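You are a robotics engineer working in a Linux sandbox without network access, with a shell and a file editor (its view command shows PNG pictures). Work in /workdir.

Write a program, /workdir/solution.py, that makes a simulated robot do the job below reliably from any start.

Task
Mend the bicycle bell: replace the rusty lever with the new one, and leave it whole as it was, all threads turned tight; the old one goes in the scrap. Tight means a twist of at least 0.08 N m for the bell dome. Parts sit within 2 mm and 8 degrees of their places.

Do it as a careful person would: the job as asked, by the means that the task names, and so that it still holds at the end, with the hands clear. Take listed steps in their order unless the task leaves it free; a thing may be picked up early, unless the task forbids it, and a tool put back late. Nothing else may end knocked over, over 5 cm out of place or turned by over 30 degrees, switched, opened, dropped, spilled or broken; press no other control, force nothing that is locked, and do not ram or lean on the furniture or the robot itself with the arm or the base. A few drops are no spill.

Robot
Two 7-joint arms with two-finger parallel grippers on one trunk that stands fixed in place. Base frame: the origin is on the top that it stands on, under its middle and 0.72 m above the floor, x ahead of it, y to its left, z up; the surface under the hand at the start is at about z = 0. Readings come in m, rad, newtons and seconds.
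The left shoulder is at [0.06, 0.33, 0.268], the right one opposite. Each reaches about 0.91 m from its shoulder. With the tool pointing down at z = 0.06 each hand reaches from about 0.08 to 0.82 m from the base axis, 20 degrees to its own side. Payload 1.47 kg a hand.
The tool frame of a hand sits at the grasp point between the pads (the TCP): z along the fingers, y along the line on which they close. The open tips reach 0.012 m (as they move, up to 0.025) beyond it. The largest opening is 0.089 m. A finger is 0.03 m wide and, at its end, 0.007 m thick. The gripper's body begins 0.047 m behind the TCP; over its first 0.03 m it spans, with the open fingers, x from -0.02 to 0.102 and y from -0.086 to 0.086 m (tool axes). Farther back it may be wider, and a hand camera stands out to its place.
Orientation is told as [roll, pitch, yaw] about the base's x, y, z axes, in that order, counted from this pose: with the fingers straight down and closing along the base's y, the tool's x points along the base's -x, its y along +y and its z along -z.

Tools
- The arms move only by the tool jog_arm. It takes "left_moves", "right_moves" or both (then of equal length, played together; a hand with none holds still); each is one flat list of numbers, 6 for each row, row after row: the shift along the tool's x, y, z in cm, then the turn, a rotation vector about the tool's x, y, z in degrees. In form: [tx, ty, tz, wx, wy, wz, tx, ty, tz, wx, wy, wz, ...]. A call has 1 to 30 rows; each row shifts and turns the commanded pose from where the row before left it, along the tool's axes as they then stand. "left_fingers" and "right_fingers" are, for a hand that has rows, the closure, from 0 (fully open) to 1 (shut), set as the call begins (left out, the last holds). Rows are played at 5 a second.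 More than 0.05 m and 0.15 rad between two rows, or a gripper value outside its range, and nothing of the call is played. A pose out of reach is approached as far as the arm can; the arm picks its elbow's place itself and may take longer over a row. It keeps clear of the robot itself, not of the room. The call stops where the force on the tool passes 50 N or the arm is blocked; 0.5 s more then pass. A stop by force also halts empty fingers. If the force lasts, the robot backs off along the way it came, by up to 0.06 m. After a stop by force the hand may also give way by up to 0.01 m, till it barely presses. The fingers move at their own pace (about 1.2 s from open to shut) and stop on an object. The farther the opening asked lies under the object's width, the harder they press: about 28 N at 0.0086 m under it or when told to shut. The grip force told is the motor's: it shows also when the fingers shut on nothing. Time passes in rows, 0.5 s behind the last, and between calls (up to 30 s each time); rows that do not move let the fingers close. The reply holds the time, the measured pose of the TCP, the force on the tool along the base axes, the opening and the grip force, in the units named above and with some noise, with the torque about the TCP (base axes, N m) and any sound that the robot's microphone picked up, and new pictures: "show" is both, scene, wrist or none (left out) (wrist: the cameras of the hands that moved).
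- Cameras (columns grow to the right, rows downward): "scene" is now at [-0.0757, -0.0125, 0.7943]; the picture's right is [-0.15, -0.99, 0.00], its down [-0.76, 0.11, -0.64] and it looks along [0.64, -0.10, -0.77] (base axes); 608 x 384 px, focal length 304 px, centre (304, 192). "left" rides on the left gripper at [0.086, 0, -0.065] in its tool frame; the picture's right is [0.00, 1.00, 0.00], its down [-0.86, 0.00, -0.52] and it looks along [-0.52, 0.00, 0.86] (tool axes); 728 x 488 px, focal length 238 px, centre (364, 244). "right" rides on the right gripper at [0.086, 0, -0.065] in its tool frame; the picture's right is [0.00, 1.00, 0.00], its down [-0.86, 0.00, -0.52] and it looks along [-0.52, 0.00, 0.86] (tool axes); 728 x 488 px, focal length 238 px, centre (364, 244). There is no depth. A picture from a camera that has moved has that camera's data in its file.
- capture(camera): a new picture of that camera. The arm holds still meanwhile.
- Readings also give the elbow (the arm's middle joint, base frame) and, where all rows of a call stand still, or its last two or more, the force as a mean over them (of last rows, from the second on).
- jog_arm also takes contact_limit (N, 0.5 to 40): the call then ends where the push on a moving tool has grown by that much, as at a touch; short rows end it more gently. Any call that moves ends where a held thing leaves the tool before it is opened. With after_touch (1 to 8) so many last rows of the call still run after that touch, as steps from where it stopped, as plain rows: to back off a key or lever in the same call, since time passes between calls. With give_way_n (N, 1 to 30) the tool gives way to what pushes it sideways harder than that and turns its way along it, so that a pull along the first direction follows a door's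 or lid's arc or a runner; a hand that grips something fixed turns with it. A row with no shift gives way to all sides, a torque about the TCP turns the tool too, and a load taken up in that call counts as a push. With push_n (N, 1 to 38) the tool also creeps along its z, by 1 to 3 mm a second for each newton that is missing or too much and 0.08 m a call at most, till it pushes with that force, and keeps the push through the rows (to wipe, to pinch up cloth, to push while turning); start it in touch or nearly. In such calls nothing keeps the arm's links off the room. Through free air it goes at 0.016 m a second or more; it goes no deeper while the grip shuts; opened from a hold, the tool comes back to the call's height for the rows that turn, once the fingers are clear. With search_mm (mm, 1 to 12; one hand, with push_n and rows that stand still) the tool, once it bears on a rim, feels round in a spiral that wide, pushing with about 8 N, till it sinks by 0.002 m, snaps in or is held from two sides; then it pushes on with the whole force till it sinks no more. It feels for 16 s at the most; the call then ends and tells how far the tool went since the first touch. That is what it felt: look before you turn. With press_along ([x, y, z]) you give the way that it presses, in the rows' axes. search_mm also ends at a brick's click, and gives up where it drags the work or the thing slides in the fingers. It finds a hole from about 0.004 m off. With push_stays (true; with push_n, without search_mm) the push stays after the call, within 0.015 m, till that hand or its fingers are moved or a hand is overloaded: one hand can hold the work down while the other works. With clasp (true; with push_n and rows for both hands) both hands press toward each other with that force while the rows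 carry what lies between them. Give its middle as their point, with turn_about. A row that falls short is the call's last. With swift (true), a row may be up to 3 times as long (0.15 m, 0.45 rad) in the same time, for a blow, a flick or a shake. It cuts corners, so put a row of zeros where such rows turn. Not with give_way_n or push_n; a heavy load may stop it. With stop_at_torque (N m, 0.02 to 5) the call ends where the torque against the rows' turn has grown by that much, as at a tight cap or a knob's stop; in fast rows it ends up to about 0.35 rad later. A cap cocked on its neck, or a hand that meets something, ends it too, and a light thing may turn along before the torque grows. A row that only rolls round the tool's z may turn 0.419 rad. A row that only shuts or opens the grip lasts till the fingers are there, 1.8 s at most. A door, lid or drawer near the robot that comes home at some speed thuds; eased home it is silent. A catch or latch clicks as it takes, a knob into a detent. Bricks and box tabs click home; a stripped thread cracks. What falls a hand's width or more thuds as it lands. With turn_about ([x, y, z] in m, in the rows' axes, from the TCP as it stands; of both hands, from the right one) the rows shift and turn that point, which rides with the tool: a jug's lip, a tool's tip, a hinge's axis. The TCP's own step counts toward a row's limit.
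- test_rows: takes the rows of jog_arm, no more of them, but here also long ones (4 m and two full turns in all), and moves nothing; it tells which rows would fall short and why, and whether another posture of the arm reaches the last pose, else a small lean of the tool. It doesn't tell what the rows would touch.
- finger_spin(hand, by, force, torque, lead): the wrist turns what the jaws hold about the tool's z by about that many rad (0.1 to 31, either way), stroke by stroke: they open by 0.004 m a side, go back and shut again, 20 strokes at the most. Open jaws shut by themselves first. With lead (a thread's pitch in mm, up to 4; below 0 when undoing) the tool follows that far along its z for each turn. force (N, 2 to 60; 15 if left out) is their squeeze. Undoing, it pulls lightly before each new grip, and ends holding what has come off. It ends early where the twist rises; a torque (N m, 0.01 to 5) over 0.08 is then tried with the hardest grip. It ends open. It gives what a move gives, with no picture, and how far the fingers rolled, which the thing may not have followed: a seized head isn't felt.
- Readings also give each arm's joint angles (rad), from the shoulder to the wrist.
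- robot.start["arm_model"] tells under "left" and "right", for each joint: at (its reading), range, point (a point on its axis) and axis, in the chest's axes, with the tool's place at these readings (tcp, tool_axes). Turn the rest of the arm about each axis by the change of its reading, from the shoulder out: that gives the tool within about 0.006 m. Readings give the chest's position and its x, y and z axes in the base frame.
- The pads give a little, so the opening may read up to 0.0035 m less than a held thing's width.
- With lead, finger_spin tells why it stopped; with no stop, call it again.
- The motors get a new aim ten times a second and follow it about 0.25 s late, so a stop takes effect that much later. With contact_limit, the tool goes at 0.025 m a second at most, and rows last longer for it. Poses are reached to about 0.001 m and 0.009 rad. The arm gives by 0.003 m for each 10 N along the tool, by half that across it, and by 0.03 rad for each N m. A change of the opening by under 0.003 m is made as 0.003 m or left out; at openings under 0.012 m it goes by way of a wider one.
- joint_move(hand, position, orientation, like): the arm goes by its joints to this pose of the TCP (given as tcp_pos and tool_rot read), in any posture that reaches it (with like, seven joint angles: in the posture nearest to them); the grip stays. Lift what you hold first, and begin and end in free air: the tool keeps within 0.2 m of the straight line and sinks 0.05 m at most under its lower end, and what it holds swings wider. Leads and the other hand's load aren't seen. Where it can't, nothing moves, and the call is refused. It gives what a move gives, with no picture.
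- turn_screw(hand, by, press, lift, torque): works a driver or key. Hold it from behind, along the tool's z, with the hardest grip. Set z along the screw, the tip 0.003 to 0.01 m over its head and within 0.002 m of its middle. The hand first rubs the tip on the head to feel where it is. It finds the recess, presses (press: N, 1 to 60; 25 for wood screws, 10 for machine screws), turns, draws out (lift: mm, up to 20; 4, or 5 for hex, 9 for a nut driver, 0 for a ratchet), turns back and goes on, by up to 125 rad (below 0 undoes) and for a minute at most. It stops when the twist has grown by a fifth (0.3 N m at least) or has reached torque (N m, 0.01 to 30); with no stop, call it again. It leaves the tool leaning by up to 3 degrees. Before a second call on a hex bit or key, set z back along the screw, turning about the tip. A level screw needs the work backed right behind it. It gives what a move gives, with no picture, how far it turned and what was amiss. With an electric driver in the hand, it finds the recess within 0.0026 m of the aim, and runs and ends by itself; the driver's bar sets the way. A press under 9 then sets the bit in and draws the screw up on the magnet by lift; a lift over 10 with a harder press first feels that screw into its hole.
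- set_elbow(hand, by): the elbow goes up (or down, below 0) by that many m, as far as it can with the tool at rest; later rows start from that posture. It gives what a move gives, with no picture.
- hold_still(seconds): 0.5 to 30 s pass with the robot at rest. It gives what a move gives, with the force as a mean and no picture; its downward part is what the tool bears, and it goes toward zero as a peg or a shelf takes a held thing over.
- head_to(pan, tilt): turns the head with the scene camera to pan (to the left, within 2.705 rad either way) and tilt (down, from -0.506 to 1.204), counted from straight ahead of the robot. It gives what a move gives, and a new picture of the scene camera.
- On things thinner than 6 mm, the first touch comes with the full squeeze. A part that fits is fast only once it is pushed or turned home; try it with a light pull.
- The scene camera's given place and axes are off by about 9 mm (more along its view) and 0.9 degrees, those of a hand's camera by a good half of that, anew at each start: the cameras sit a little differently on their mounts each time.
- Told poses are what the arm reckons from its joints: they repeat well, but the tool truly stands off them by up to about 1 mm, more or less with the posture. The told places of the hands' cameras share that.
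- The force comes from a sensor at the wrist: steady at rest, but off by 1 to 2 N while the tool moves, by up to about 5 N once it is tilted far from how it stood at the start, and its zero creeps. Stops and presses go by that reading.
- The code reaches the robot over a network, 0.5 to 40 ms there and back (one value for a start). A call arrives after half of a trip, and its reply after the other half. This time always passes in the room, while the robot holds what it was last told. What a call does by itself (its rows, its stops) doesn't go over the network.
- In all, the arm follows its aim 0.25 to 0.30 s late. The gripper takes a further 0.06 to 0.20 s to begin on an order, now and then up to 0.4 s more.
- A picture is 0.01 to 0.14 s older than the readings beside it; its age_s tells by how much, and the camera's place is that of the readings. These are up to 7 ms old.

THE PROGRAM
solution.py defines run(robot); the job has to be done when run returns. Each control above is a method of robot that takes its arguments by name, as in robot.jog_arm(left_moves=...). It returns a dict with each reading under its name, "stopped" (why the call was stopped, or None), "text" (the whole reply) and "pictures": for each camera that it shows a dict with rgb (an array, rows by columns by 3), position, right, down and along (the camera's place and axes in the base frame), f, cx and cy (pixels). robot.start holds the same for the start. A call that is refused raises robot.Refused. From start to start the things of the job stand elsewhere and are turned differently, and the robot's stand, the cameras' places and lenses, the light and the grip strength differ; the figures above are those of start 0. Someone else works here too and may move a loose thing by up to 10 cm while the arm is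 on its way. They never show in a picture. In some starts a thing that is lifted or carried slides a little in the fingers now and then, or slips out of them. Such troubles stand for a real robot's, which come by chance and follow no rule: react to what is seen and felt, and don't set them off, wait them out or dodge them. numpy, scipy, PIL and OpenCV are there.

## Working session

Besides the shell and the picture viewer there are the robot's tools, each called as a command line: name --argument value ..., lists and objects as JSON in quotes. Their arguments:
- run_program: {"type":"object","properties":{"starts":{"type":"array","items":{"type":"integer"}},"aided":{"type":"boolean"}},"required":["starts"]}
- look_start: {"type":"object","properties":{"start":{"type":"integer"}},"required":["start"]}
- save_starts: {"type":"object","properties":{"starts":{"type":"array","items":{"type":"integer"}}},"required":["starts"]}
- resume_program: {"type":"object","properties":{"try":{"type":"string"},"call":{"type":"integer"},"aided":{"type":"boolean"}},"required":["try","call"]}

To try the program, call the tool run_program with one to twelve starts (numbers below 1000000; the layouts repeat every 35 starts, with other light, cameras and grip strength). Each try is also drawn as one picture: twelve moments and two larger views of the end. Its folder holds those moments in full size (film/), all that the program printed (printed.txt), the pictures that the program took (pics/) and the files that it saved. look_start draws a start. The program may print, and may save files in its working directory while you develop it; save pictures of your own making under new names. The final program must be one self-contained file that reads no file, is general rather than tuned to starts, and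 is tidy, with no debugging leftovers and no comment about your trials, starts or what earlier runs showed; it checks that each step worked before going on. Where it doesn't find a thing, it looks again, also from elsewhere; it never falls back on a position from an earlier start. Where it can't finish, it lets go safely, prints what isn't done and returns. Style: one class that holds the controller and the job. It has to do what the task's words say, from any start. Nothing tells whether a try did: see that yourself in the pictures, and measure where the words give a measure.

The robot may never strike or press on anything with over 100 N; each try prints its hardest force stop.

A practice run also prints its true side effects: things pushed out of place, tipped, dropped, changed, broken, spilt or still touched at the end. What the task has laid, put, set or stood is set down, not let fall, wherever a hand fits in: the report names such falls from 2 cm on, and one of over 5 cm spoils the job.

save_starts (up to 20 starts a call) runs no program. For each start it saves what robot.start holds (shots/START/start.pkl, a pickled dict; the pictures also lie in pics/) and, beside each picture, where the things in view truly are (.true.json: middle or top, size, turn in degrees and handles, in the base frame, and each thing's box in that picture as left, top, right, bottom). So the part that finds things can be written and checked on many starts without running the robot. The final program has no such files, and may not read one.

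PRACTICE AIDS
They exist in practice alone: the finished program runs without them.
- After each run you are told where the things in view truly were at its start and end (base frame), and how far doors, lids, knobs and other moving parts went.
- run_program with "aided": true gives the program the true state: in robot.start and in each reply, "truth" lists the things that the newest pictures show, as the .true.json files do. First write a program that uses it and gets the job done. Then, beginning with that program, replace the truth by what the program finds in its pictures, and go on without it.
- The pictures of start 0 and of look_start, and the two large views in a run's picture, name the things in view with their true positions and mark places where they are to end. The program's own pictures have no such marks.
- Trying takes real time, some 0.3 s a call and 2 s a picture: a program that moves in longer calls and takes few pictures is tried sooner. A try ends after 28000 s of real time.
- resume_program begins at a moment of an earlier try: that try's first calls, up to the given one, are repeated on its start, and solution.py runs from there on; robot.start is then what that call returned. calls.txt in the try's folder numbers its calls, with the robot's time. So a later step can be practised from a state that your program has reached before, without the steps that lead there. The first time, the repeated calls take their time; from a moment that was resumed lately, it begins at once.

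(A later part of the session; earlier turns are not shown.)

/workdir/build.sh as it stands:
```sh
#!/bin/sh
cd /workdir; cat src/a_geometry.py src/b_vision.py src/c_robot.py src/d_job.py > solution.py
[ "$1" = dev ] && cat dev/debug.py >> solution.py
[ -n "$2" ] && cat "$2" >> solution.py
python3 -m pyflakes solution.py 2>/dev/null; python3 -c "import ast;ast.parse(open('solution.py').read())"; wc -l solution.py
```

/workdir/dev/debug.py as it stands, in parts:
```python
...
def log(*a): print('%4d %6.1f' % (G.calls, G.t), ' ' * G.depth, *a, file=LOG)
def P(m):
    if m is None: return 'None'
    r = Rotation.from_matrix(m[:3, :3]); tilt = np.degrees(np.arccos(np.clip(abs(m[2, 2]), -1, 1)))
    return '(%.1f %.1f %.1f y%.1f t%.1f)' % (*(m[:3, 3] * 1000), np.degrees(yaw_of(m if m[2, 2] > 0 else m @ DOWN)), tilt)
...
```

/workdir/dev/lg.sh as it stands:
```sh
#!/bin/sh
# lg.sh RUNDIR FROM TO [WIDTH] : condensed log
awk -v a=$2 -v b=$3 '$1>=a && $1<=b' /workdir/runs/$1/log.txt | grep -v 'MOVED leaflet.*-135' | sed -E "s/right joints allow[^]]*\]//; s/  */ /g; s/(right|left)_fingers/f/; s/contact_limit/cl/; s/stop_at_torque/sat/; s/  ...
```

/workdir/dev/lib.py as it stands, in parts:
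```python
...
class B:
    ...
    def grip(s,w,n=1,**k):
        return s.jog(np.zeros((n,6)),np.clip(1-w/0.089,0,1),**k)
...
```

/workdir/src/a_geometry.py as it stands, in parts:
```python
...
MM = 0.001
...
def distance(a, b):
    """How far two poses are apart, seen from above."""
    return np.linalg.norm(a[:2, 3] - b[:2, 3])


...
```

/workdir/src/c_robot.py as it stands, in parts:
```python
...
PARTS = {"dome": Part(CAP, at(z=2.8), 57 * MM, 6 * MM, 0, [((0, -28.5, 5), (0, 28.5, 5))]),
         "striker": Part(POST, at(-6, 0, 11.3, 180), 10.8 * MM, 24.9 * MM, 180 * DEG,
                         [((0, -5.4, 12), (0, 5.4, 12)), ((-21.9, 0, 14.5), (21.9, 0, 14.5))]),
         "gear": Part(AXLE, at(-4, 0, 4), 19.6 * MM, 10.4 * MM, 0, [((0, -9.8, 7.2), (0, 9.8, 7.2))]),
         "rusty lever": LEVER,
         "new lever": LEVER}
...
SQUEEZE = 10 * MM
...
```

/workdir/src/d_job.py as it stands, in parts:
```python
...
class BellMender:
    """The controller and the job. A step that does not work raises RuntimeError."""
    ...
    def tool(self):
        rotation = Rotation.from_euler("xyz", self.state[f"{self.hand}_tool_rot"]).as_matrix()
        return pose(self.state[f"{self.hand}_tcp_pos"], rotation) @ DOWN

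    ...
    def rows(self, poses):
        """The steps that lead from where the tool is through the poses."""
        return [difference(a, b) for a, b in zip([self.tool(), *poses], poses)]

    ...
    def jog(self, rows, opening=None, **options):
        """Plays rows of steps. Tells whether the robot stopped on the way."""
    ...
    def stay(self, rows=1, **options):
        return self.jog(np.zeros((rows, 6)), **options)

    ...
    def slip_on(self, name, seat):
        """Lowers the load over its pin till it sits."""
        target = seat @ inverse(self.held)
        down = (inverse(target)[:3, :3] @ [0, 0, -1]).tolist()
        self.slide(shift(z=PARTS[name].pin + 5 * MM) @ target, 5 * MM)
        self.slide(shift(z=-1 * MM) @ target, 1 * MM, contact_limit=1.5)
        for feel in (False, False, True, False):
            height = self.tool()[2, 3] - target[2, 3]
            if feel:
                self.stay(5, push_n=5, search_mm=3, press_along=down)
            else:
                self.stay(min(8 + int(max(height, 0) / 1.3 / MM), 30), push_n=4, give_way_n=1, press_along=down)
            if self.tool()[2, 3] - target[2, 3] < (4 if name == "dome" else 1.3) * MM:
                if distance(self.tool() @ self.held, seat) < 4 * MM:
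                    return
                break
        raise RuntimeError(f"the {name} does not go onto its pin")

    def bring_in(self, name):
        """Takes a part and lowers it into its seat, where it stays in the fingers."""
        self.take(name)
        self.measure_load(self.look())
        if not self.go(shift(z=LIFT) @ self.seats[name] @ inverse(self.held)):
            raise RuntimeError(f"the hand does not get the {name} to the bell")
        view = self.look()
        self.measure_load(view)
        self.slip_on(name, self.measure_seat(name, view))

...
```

```bash
cd /workdir && python3 - <<'E'
p='src/d_job.py'; s=open(p).read()
a=s.index('        for feel in (False, False, True, False):'); b=s.index('    def bring_in')
s=s[:a]+'''        for feel, slack in ((False, 1.3 * MM), (False, 2.5 * MM), (True, 1.3 * MM), (False, 2.5 * MM)):
            height = self.tool()[2, 3] - target[2, 3]
            if feel and height > PARTS[name].pin - 3 * MM:
                self.stay(5, push_n=5, search_mm=3, press_along=down)
            else:
                self.stay(min(8 + int(max(height, 0) / 1.3 / MM), 30), push_n=4, give_way_n=1, press_along=down)
            if self.tool()[2, 3] - target[2, 3] < (4 * MM if name == "dome" else slack):
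                if distance(self.tool() @ self.held, seat) < 4 * MM:
                    return
                break
        raise RuntimeError(f"the {name} does not go onto its pin")

'''+s[b:]
open(p,'w').write(s)
E
cat > dev/x_slip.py <<'E'

# ---- dev: make the hand lose its load at some random moments
F = SimpleNamespace(rng=None, plan={}, count={})
_follow = BellMender.follow
def follow(self, path, opening):
    if F.rng is None:
        F.rng = np.random.default_rng(int(self.robot.start['pictures']['scene']['rgb'].astype('int64').sum()) + SEED)
        carries = [('dome', 0), ('striker', 0), ('gear', 0), ('rusty lever', 0), ('new lever', 0), ('gear', 1), ('striker', 1), ('dome', 1)]
        F.plan = {carries[i] for i in F.rng.choice(8, DROPS, replace=False)}; log('PLAN', F.plan)
    key = (self.load, int(self.load != 'new lever' and 'new lever' in self.seated))
    if self.load and key in F.plan:
        F.plan.discard(key); k = int(F.rng.integers(1, len(path))) if len(path) > 1 else 1
        _follow(self, path[:k], opening)
        name, self.load = self.load, None
        log('INJECT', name, P(self.tool() @ self.held)); print('INJECT', name)
        self.jog(self.rows(path[k:k + 2] or [self.tool()]), opening=self.grip.opening + .005)
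        self.stay(2); self.load = name
        self.stay(opening=max(self.grip.width - SQUEEZE, 0))
    _follow(self, path, opening)
BellMender.follow = follow
SEED, DROPS = 1, 3
E
./build.sh dev dev/x_slip.py
```

```text
1662 solution.py
```

run_program --starts '[7,3,6,10]' --aided true

```text
start 7: the program ran to its end; ended at 2509 s after 1811 calls; force stops 0; side effects: none; picture: runs/027_start7/film.png
truly, at the start (base frame, m): new lever middle [0.587, -0.165, 0.007], turned 2.0 degrees; bell dome middle [0.55, -0.07, 0.084], turned 0.0 degrees; rusty lever middle [0.544, -0.098, 0.073], turned 0.0 degrees; bikebell scrap top [0.81, -0.06, 0.004], turned 0.0 degrees; leaflet middle [0.644, 0.253, 0.133], turned 8.0 degrees
truly, at the end (base frame, m): new lever middle [0.544, -0.098, 0.073], turned 0.0 degrees; bell dome middle [0.55, -0.07, 0.084], turned -41.0 degrees; rusty lever middle [0.814, -0.061, 0.011], turned -15.0 degrees; bikebell scrap top [0.81, -0.06, 0.004], turned 0.0 degrees; scrap middle [0.81, -0.06, 0.012], turned 0.0 degrees; leaflet middle [0.644, 0.253, 0.133], turned 8.0 degrees
INJECT dome
Mishap: the dome slipped out of the fingers.
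Mishap: the dome cannot be stood upright.
Mishap: the dome cannot be stood upright.
INJECT gear
Mishap: the gear slipped out of the fingers.
Mishap: the gear slipped out of the fingers.
Mishap: the gear slipped out of the fingers.
Mishap: the striker has slid in the fingers.
Mishap: the striker has slid in the fingers.
INJECT dome
Mishap: the dome slipped out of the fingers.
The bell is mended and the rusty lever is in the scrap.

start 3: the program ran to its end; ended at 970 s after 719 calls; force stops 0; side effects: none; picture: runs/027_start3/film.png
truly, at the start (base frame, m): new lever middle [0.344, -0.133, 0.007], turned -54.0 degrees; bell dome middle [0.28, -0.3, 0.084], turned -90.0 degrees; rusty lever middle [0.252, -0.294, 0.073], turned -90.0 degrees; bikebell scrap top [0.29, -0.56, 0.004], turned -90.0 degrees; leaflet middle [0.573, -0.303, 0.133], turned -82.0 degrees; scrap middle [0.29, -0.56, 0.012], turned -90.0 degrees
truly, at the end (base frame, m): new lever middle [0.344, -0.133, 0.007], turned -54.0 degrees; double gear middle [0.445, -0.201, 0.007], turned 91.0 degrees; striker middle [0.36, -0.401, 0.009], turned 77.0 degrees; bell dome middle [0.38, -0.299, 0.013], turned -92.0 degrees; rusty lever middle [0.252, -0.294, 0.073], turned -90.0 degrees; bikebell scrap top [0.29, -0.56, 0.004], turned -90.0 degrees
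INJECT striker
Mishap: the striker slipped out of the fingers.
INJECT gear
Mishap: the gear slipped out of the fingers.
Mishap: neither hand gets at the gear.
Mishap: neither hand gets at the gear.
Mishap: neither hand gets at the gear.
Mishap: neither hand gets at the gear.
Mishap: neither hand gets at the gear.
Mishap: neither hand gets at the gear.
Mishap: neither hand gets at the gear.
Mishap: neither hand gets at the gear.
Mishap: neither hand gets at the gear.
Not done: take the gear off; put the rusty lever in the scrap; fit the new lever; fit the gear; fit the striker; set the striker straight; screw the dome on tight; set the new lever straight

start 6: the program ran to its end; ended at 4367 s after 3338 calls; force stops 0; side effects: minifoos leaflet was pushed out of place; picture: runs/027_start6/film.png
truly, at the start (base frame, m): new lever middle [0.632, 0.147, 0.007], turned -18.0 degrees; bell dome middle [0.509, 0.269, 0.084], turned 45.0 degrees; rusty lever middle [0.525, 0.245, 0.073], turned 45.0 degrees; bikebell scrap top [0.686, 0.46, 0.004], turned 45.0 degrees; leaflet middle [0.368, 0.444, 0.133], turned 55.0 degrees; scrap middle [0.686, 0.46, 0.012], turned 45.0 degrees
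truly, at the end (base frame, m): new lever middle [0.524, 0.245, 0.073], turned 45.0 degrees; double gear middle [0.48, 0.422, 0.007], turned 35.0 degrees; striker middle [0.641, 0.261, 0.009], turned 47.0 degrees; bell dome middle [0.541, 0.187, 0.013], turned 42.0 degrees; rusty lever middle [0.686, 0.46, 0.011], turned 69.0 degrees; bikebell scrap top [0.686, 0.46, 0.004], turned 45.0 degrees; leaflet middle [0.368, 0.444, 0.133], turned 55.0 degrees; scrap middle [0.686, 0.46, 0.012], turned 45.0 degrees
INJECT dome
Mishap: the dome slipped out of the fingers.
INJECT gear
Mishap: the gear slipped out of the fingers.
Mishap: neither hand gets at the gear.
Mishap: neither hand gets at the gear.
Mishap: the hand did not get to where it was sent.
Mishap: the gear was not found.
Mishap: neither hand gets at the gear.
Mishap: neither hand gets at the gear.
Mishap: neither hand gets at the gear.
Mishap: the gear was not found.
Mishap: the gear was not found.
Mishap: the gear was not found.
Mishap: the gear was not found.
Mishap: the gear was not found.
Mishap: the hand did not get to where it was sent.
Mishap: the gear was not found.
Mishap: the gear was not found.
Not done: fit the gear; fit the striker; set the striker straight; screw the dome on tight; set the new lever straight

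start 10: the program ran to its end; ended at 1594 s after 1290 calls; force stops 0; side effects: none; picture: runs/027_start10/film.png
truly, at the start (base frame, m): new lever middle [0.522, 0.028, 0.007], turned -62.0 degrees; bell dome middle [0.55, -0.07, 0.084], turned 0.0 degrees; rusty lever middle [0.544, -0.098, 0.073], turned 0.0 degrees; bikebell scrap top [0.81, -0.06, 0.004], turned 0.0 degrees; leaflet middle [0.638, 0.235, 0.133], turned -7.0 degrees
truly, at the end (base frame, m): new lever middle [0.522, 0.028, 0.007], turned -62.0 degrees; double gear middle [0.64, -0.16, 0.006], turned -8.0 degrees; striker middle [0.54, -0.18, 0.009], turned -11.0 degrees; bell dome middle [0.595, -0.295, 0.013], turned -21.0 degrees; rusty lever middle [0.834, -0.032, 0.015], turned 49.0 degrees; bikebell scrap top [0.81, -0.06, 0.004], turned 0.0 degrees; leaflet middle [0.638, 0.235, 0.133], turned -7.0 degrees; scrap middle [0.81, -0.06, 0.012], turned 0.0 degrees
INJECT dome
Mishap: the dome slipped out of the fingers.
INJECT rusty lever
Mishap: the rusty lever slipped out of the fingers.
Mishap: the rusty lever was not found.
Mishap: the rusty lever was not found.
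Mishap: the rusty lever was not found.
Mishap: the rusty lever was not found.
Mishap: the rusty lever was not found.
Mishap: the rusty lever was not found.
Mishap: the rusty lever was not found.
Mishap: the rusty lever was not found.
Mishap: the rusty lever was not found.
Not done: put the rusty lever in the scrap; fit the new lever; fit the gear; fit the striker; set the striker straight; screw the dome on tight; set the new lever straight
```

```bash
cd /workdir; cat > dev/hl.sh <<'E'
#!/bin/sh
# hl.sh RUNDIR FROM TO [WIDTH] : high-level log (search / righting)
awk -v a=$2 -v b=$3 '$1>=a && $1<=b' /workdir/runs/$1/log.txt | grep -E "INJECT|RAISE|clues|recognise|is at|FETCH|slid by|LITTER|MOVED|CRASH|END|grip is|set with" | grep -v "MOVED leaflet.*-135\|RAISE \(take\|set_aside\|install\|scrap\|screw_down\|lay_down\|pick\|fetch\) " | sed -E "s/  */ /g; s/^ ([0-9]+) [0-9.]+/\1/; s/\.[0-9]\b//g; s/, /,/g" | cut -c1-${4:-150}
E
sh dev/hl.sh 027_start7 80 420 | head -60
```

```text
92 INJECT dome (550 -69 110 y-109 t0)
93 MOVED bell dome [0.55,-0.07,0.124] 1 0 -> [0.594,0.071,0.033] 149 94
94 MOVED bell dome [0.594,0.071,0.033] 149 94 -> [0.602,0.042,0.014] -142 174
95 RAISE reach_spot the dome slipped out of the fingers
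116 clues dome 0.77(607 49 -0 y0 t0) 0.19(825 279 25 y0 t0) 0.15(457 209 25 y0 t0) TRUE [0.601,0.04,0.013] y-137 t180
133 recognise [13,14,15,16] 0.78 (601 40 25 y-6 t0)
133 is at (601 40 25 y-6 t0) tilt 180 mid (601 40 12 y0 t0) False TRUE [0.601,0.04,0.013] y-137 t180
133 FETCH dome
146 LITTERED
149 LITTERED
152 LITTERED
155 LITTERED
162 MOVED bell dome [0.678,-0.178,0.028] -173 97 -> [0.674,-0.146,0.013] 145 180
176 clues dome 0.75(670 -147 -0 y0 t0) 0.27(474 531 25 y0 t0) 0.02(506 320 -0 y0 t0) TRUE [0.674,-0.146,0.013] y145 t180
191 recognise [26,27,28,29] 0.82 (673 -145 26 y12 t0)
191 is at (673 -145 26 y-59 t0) tilt 180 mid (673 -145 13 y0 t0) False TRUE [0.674,-0.146,0.013] y145 t180
191 FETCH dome
207 MOVED bell dome [0.444,-0.005,0.031] -130 69 -> [0.47,-0.013,0.013] -141 180
225 clues dome 0.78(472 -18 -0 y0 t0) 0.18(730 279 -0 y0 t0) 0.06(563 197 25 y0 t0) TRUE [0.47,-0.013,0.013] y-141 t180
240 recognise [36,37,38,39] 0.85 (469 -12 25 y-3 t0)
240 is at (469 -12 25 y-6 t0) tilt 180 mid (469 -12 12 y0 t0) False TRUE [0.47,-0.013,0.013] y-141 t180
240 FETCH dome
255 MOVED bell dome [0.443,-0.004,0.031] 46 73 -> [0.465,-0.018,0.013] 82 178
273 clues dome 0.76(461 -19 -0 y0 t0) 0.21(732 279 -0 y0 t0) 0.06(855 321 -0 y0 t0) TRUE [0.465,-0.018,0.013] y82 t178
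288 recognise [46,47,48,49] 0.83 (464 -18 25 y3 t0)
288 is at (464 -18 25 y99 t0) tilt 180 mid (464 -18 12 y0 t0) False TRUE [0.465,-0.018,0.013] y82 t178
288 FETCH dome
306 MOVED bell dome [0.382,-0.244,0.036] 165 56 -> [0.402,-0.289,0.015] -160 165
307 MOVED bell dome [0.402,-0.289,0.015] -160 165 -> [0.397,-0.288,0.013] -162 180
325 clues dome 0.80(401 -288 -0 y0 t0) 0.48(853 -66 -0 y0 t0) 0.13(830 -128 25 y0 t0) TRUE [0.397,-0.288,0.013] y-162 t180
340 recognise [56,57,58,59] 0.79 (397 -288 25 y18 t0)
340 is at (397 -288 25 y-44 t0) tilt 180 mid (397 -288 12 y0 t0) False TRUE [0.397,-0.288,0.013] y-162 t180
340 FETCH dome
356 MOVED bell dome [0.444,-0.005,0.034] -44 59 -> [0.456,-0.034,0.013] 103 177
374 clues dome 0.77(452 -37 -0 y0 t0) 0.23(732 278 -0 y0 t0) 0.08(851 324 -0 y0 t0) TRUE [0.456,-0.034,0.013] y103 t177
389 recognise [66,67,68,69] 0.83 (455 -34 25 y-0 t0)
389 is at (455 -34 25 y-61 t0) tilt 180 mid (455 -34 12 y0 t0) False TRUE [0.456,-0.034,0.013] y103 t177
389 FETCH dome
```

```bash
cd /workdir && sh dev/lg.sh 027_start7 289 307 190 | grep -v "look v\|HAS_SLID\|CONFIRM\|-> " ; sh dev/hl.sh 027_start7 420 1100 | grep "MOVED bell dome" | cut -c1-90
```

```text
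 290 401.3 . r 14 {f: 0.24} (458.9 -14.6 117.9 y150.6 t13.2) F [-1. -0.4 -0.3] Tz -0.02 w67.6 
 291 404.6 . r 14 {f: 0.24} (457.6 -10.1 117.1 y-129.6 t28.5) F [-0.8 0.1 0.5] Tz 0.06 w67.6 
 292 407.9 . r 14 {f: 0.24} (454.5 -2.7 87.9 y-56.4 t42.3) F [-0.4 0.8 -0.3] Tz -0.01 w67.6 
 293 407.9 fit dome v50 share 0.94 (464.4 -17.9 25.2 y99.4 t0.0) moved [-0.4 -0.1 0.0 0.0 0.0 -0.0] TRUE [0.465, -0.018, 0.013] y82.0 t178
 293 407.9 fit dome v50 share 0.94 (464.4 -17.9 25.2 y99.4 t0.0) moved [-0.4 -0.1 0.0 0.0 0.0 -0.0] TRUE [0.465, -0.018, 0.013] y82.0 t178
 293 407.9 CLOSE_ON dome
 294 409.0 . r 2 {f: 0.24} (454.7 -4.1 57.3 y-56.1 t41.9) F [-0.8 0.3 -0.4] Tz 0.06 w67.6 
 295 410.7 . r 6 {cl: 4} (454.5 -2.7 27.6 y-55.9 t41.6) F [-0.8 0.4 -0.3] Tz 0.06 w67.6 
 296 412.3 . r 1 {f: 0.47} (454.5 -2.7 27.6 y-55.9 t41.6) F [-1. 0.4 -0.2] Tz 0.06 w56.2 
 297 413.4 . r 2 (453.7 -2.8 62.8 y-55.8 t41.6) F [-0.7 0. -0.6] Tz 0.06 w56.2 TRUE [0.464, -0.018, 0.048] y81.0 t180
 297 413.4 LAY_DOWN
 297 413.4 REACH_SPOT
 299 417.4 . r 13 (446.0 -61.7 110.1 y-102.6 t12.9) F [-1.1 0.2 -0.2] Tz 0.04 w56.2 TRUE [0.444, -0.07, 0.088] y31.0 t151
 300 420.5 . r 13 (428.0 -125.3 110.8 y-156.7 t21.7) F [-1. 0.1 -1.] Tz -0.02 w56.2 TRUE [0.432, -0.124, 0.088] y-41.0 t117
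 301 423.4 . r 12 (403.6 -178.3 110.9 y151.9 t53.1) F [-0.8 0.2 -1.] Tz 0.03 w56.2 TRUE [0.418, -0.186, 0.094] y-123.0 t85
 302 426.4 . r 12 (375.7 -222.9 80.1 y104.5 t82.1) F [-0.7 -0.3 -0.5] Tz 0.11 w56.2 TRUE [0.381, -0.245, 0.073] y165.0 t56
 303 426.4 fit dome v51 share 0.97 (378.9 -233.9 66.2 y-34.2 t56.4) moved [-0.2 0.2 -0.6 0.1 0.0 -0.0] TRUE [0.381, -0.245, 0.073] y165.0 t56
 303 426.4 fit dome v51 share 0.93 (378.8 -233.4 66.5 y-32.1 t59.1) moved [0.7 -0.2 -0.1 -1.7 -3.8 -0.0] TRUE [0.381, -0.245, 0.073] y165.0 t56
 303 426.4 fit dome v51 share 0.97 (378.9 -233.9 66.2 y-34.2 t56.3) moved [-1.5 0.7 -1.2 3.0 6.3 0.0] TRUE [0.381, -0.245, 0.073] y165.0 t56
 304 428.3 . r 6 {cl: 4} (375.1 -222.5 50.6 y108.1 t81.8) F [-0.6 -0.3 -0.4] Tz 0.11 w56.2 TRUE [0.381, -0.244, 0.043] y165.0 t56
 305 431.0 . r 12 {cl: 2} (376.0 -222.4 42.9 y106.2 t81.9) F [-0.3 -0.4 0.] Tz 0.05 w56.2 STOP 11  TRUE [0.382, -0.244, 0.036] y165.0 t56
 305 431.0 LET_GO
 306 432.1 . r 1 {f: 0.24} (376.1 -222.4 42.9 y106.2 t81.8) F [-0.6 -0.1 0.1] Tz 0.1 w67.6 
 307 433.3 . r 3 (376.1 -222.0 53.2 y106.2 t81.8) F [-0.6 -0.1 -0.2] Tz 0.08 w67.6 
448 MOVED bell dome [0.444,-0.004,0.036] 158 56 -> [0.464,-0.022,0.013] -85 180
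459 MOVED bell dome [0.443,-0.004,0.031] 20 72 -> [0.467,-0.022,0.013] 108 176
514 MOVED bell dome [0.444,-0.004,0.035] -173 61 -> [0.464,-0.027,0.014] -87 174
581 MOVED bell dome [0.444,-0.004,0.035] 38 62 -> [0.461,-0.025,0.013] 41 180
634 MOVED bell dome [0.444,-0.004,0.031] -132 72 -> [0.469,-0.012,0.014] -93 172
687 MOVED bell dome [0.444,-0.004,0.031] 24 73 -> [0.461,-0.025,0.013] 83 180
740 MOVED bell dome [0.381,-0.244,0.037] 163 56 -> [0.385,-0.283,0.02] -136 146
741 MOVED bell dome [0.385,-0.283,0.02] -136 146 -> [0.393,-0.291,0.013] -143 180
790 MOVED bell dome [0.444,-0.005,0.031] 43 73 -> [0.465,-0.023,0.013] 29 177
843 MOVED bell dome [0.444,-0.005,0.031] -138 75 -> [0.461,-0.033,0.014] -146 175
894 MOVED bell dome [0.381,-0.245,0.036] 13 58 -> [0.389,-0.29,0.019] 100 150
936 MOVED bell dome [0.389,-0.29,0.019] 100 150 -> [0.388,-0.287,0.013] 110 180
945 MOVED bell dome [0.444,-0.005,0.036] 90 56 -> [0.457,-0.035,0.013] -64 179
1002 1407 MOVED bell dome [0.444,-0.005,0.031] 24 71 -> [0.463,-0.029,0.014] 81 175
1054 1480 MOVED bell dome [0.445,-0.005,0.03] -153 77 -> [0.465,-0.015,0.013] 37 180
```

```bash
cd /workdir && sed -i 's/s\/^ (\[0-9\]+) \[0-9.\]+\/\\1\//s\/^ ?([0-9]+) [0-9.]+\/\\1\//' dev/hl.sh; sh dev/hl.sh 027_start7 1055 2000 135 | grep -v "LITTER\|recognise"
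```

```text
1072 clues dome 0.78(461 -16 -0 y0 t0) 0.22(732 279 -0 y0 t0) 0.06(861 325 -0 y0 t0) TRUE [0.465,-0.015,0.013] y37 t180
1088 is at (465 -14 25 y74 t0) tilt 180 mid (465 -14 12 y0 t0) False TRUE [0.465,-0.015,0.013] y37 t180
1088 FETCH dome
1107 MOVED bell dome [0.443,-0.005,0.031] -137 73 -> [0.457,-0.032,0.013] 143 180
1125 clues dome 0.78(453 -35 -0 y0 t0) 0.20(733 276 -0 y0 t0) 0.06(859 325 -0 y0 t0) TRUE [0.457,-0.032,0.013] y143 t180
1140 is at (457 -32 25 y-72 t0) tilt 180 mid (457 -32 12 y0 t0) False TRUE [0.457,-0.032,0.013] y143 t180
1140 FETCH dome
1160 MOVED bell dome [0.444,-0.004,0.031] -162 72 -> [0.46,-0.036,0.014] -112 175
1178 clues dome 0.78(456 -38 -0 y0 t0) 0.22(733 277 -0 y0 t0) 0.06(562 195 25 y0 t0) TRUE [0.46,-0.035,0.013] y-112 t179
1194 is at (460 -35 25 y41 t0) tilt 180 mid (460 -35 12 y0 t0) False TRUE [0.46,-0.035,0.013] y-112 t179
1194 FETCH dome
1209 slid by [0 -0 1 -4 -1 -0] TRUE [0.442,-0.002,0.076] y0 t29
1212 slid by [-0 0 -0 7 1 -0] TRUE [0.442,-0.002,0.075] y0 t29
1215 slid by [-0 1 -0 6 1 -0] TRUE [0.441,-0.002,0.076] y0 t29
1224 MOVED bell dome [0.363,0.018,0.04] 8 28 -> [0.341,0.035,0.013] 94 0
1242 clues dome 0.81(342 33 -0 y0 t0) 0.18(739 287 -0 y0 t0) 0.10(539 233 -0 y0 t0) TRUE [0.341,0.035,0.013] y94 t0
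1257 is at (341 34 -0 y35 t0) tilt 0 mid (341 34 12 y0 t0) False TRUE [0.341,0.035,0.013] y94 t0
1287 slid by [-0 -0 -2 -0 8 -0] TRUE [0.498,-0.178,0.039] y-11 t12
1290 slid by [-2 0 -2 -0 4 -0] TRUE [0.499,-0.179,0.041] y-12 t4
1309 INJECT gear (659 -199 78 y154 t0)
1310 MOVED double gear [0.659,-0.199,0.085] -14 0 -> [0.683,-0.125,0.007] -36 174
1311 MOVED double gear [0.683,-0.125,0.007] -36 174 -> [0.683,-0.125,0.006] -37 180
1312 RAISE reach_spot the gear slipped out of the fingers
1333 clues gear 0.98(683 -124 12 y0 t0) 0.80(416 59 10 y120 t90) 0.75(423 -525 2 y120 t43) TRUE [0.683,-0.125,0.006] y-37 t180
1350 is at (683 -125 12 y23 t0) tilt 180 mid (683 -125 6 y0 t0) False TRUE [0.683,-0.125,0.006] y-37 t180
1350 FETCH gear
1364 MOVED double gear [0.42,-0.22,0.024] 17 69 -> [0.414,-0.208,0.006] 4 0
1384 clues gear 0.97(414 -208 12 y0 t0) 0.73(504 -51 12 y0 t0) 0.56(603 -47 10 y180 t90) TRUE [0.414,-0.208,0.006] y4 t0
1399 is at (414 -207 -0 y118 t0) tilt 0 mid (414 -207 6 y0 t0) False TRUE [0.414,-0.208,0.006] y4 t0
1430 MOVED rusty lever [0.81,-0.06,0.022] -7 24 -> [0.814,-0.061,0.011] -15 0
1483 clues gear 0.98(616 -169 12 y0 t0) 0.73(478 -171 10 y90 t90) 0.64(599 -67 2 y180 t43) TRUE [0.616,-0.17,0.006] y52 t179
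1498 is at (616 -169 12 y0 t0) tilt 180 mid (616 -169 6 y0 t0) False TRUE [0.616,-0.17,0.006] y52 t179
1498 FETCH gear
1515 MOVED double gear [0.66,-0.16,0.024] 171 69 -> [0.664,-0.168,0.006] 177 0
1533 clues gear 0.98(664 -168 12 y0 t0) 0.84(415 -422 10 y120 t90) 0.76(414 58 2 y-150 t43) TRUE [0.664,-0.168,0.006] y177 t0
1550 is at (664 -168 -0 y16 t0) tilt 0 mid (664 -168 6 y0 t0) False TRUE [0.664,-0.168,0.006] y177 t0
1579 clues gear 0.99(660 -166 2 y150 t43) 0.71(507 -180 2 y0 t43) 0.71(335 -624 10 y150 t90) TRUE [0.664,-0.168,0.006] y178 t0
1596 is at (664 -168 -0 y16 t0) tilt 0 mid (664 -168 6 y0 t0) False TRUE [0.664,-0.168,0.006] y178 t0
1625 slid by [-1 0 0 0 5 -0] TRUE [0.498,-0.179,0.044] y-12 t4
1625 RAISE measure_load the striker has slid in the fingers
1651 slid by [-2 -0 -0 0 5 -0] TRUE [0.55,-0.069,0.11] y0 t5
1651 RAISE measure_load the striker has slid in the fingers
1698 INJECT dome (544 23 106 y-37 t0)
1699 MOVED bell dome [0.544,0.023,0.119] 21 0 -> [0.544,0.008,0.013] 13 0
1722 clues dome 0.80(544 5 -0 y0 t0) 0.16(859 254 -0 y0 t0) 0.14(450 220 -0 y0 t0) TRUE [0.544,0.008,0.013] y13 t0
1738 is at (543 7 -0 y-50 t0) tilt 0 mid (543 7 12 y0 t0) False TRUE [0.544,0.008,0.013] y13 t0
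1811 END real 3560 s cpu 162
```

```bash
cd /workdir; ls; wc -l src/*.py; ls runs 2>/dev/null | tail -5; ls -d */ | head -50
```

```text
build.sh
dev
pics
runs
shots
solution.py
src
start0
view
  218 src/a_geometry.py
  276 src/b_vision.py
  239 src/c_robot.py
  800 src/d_job.py
 1533 total
026_start9
027_start10
027_start3
027_start6
027_start7
dev/
pics/
runs/
shots/
src/
start0/
view/
```

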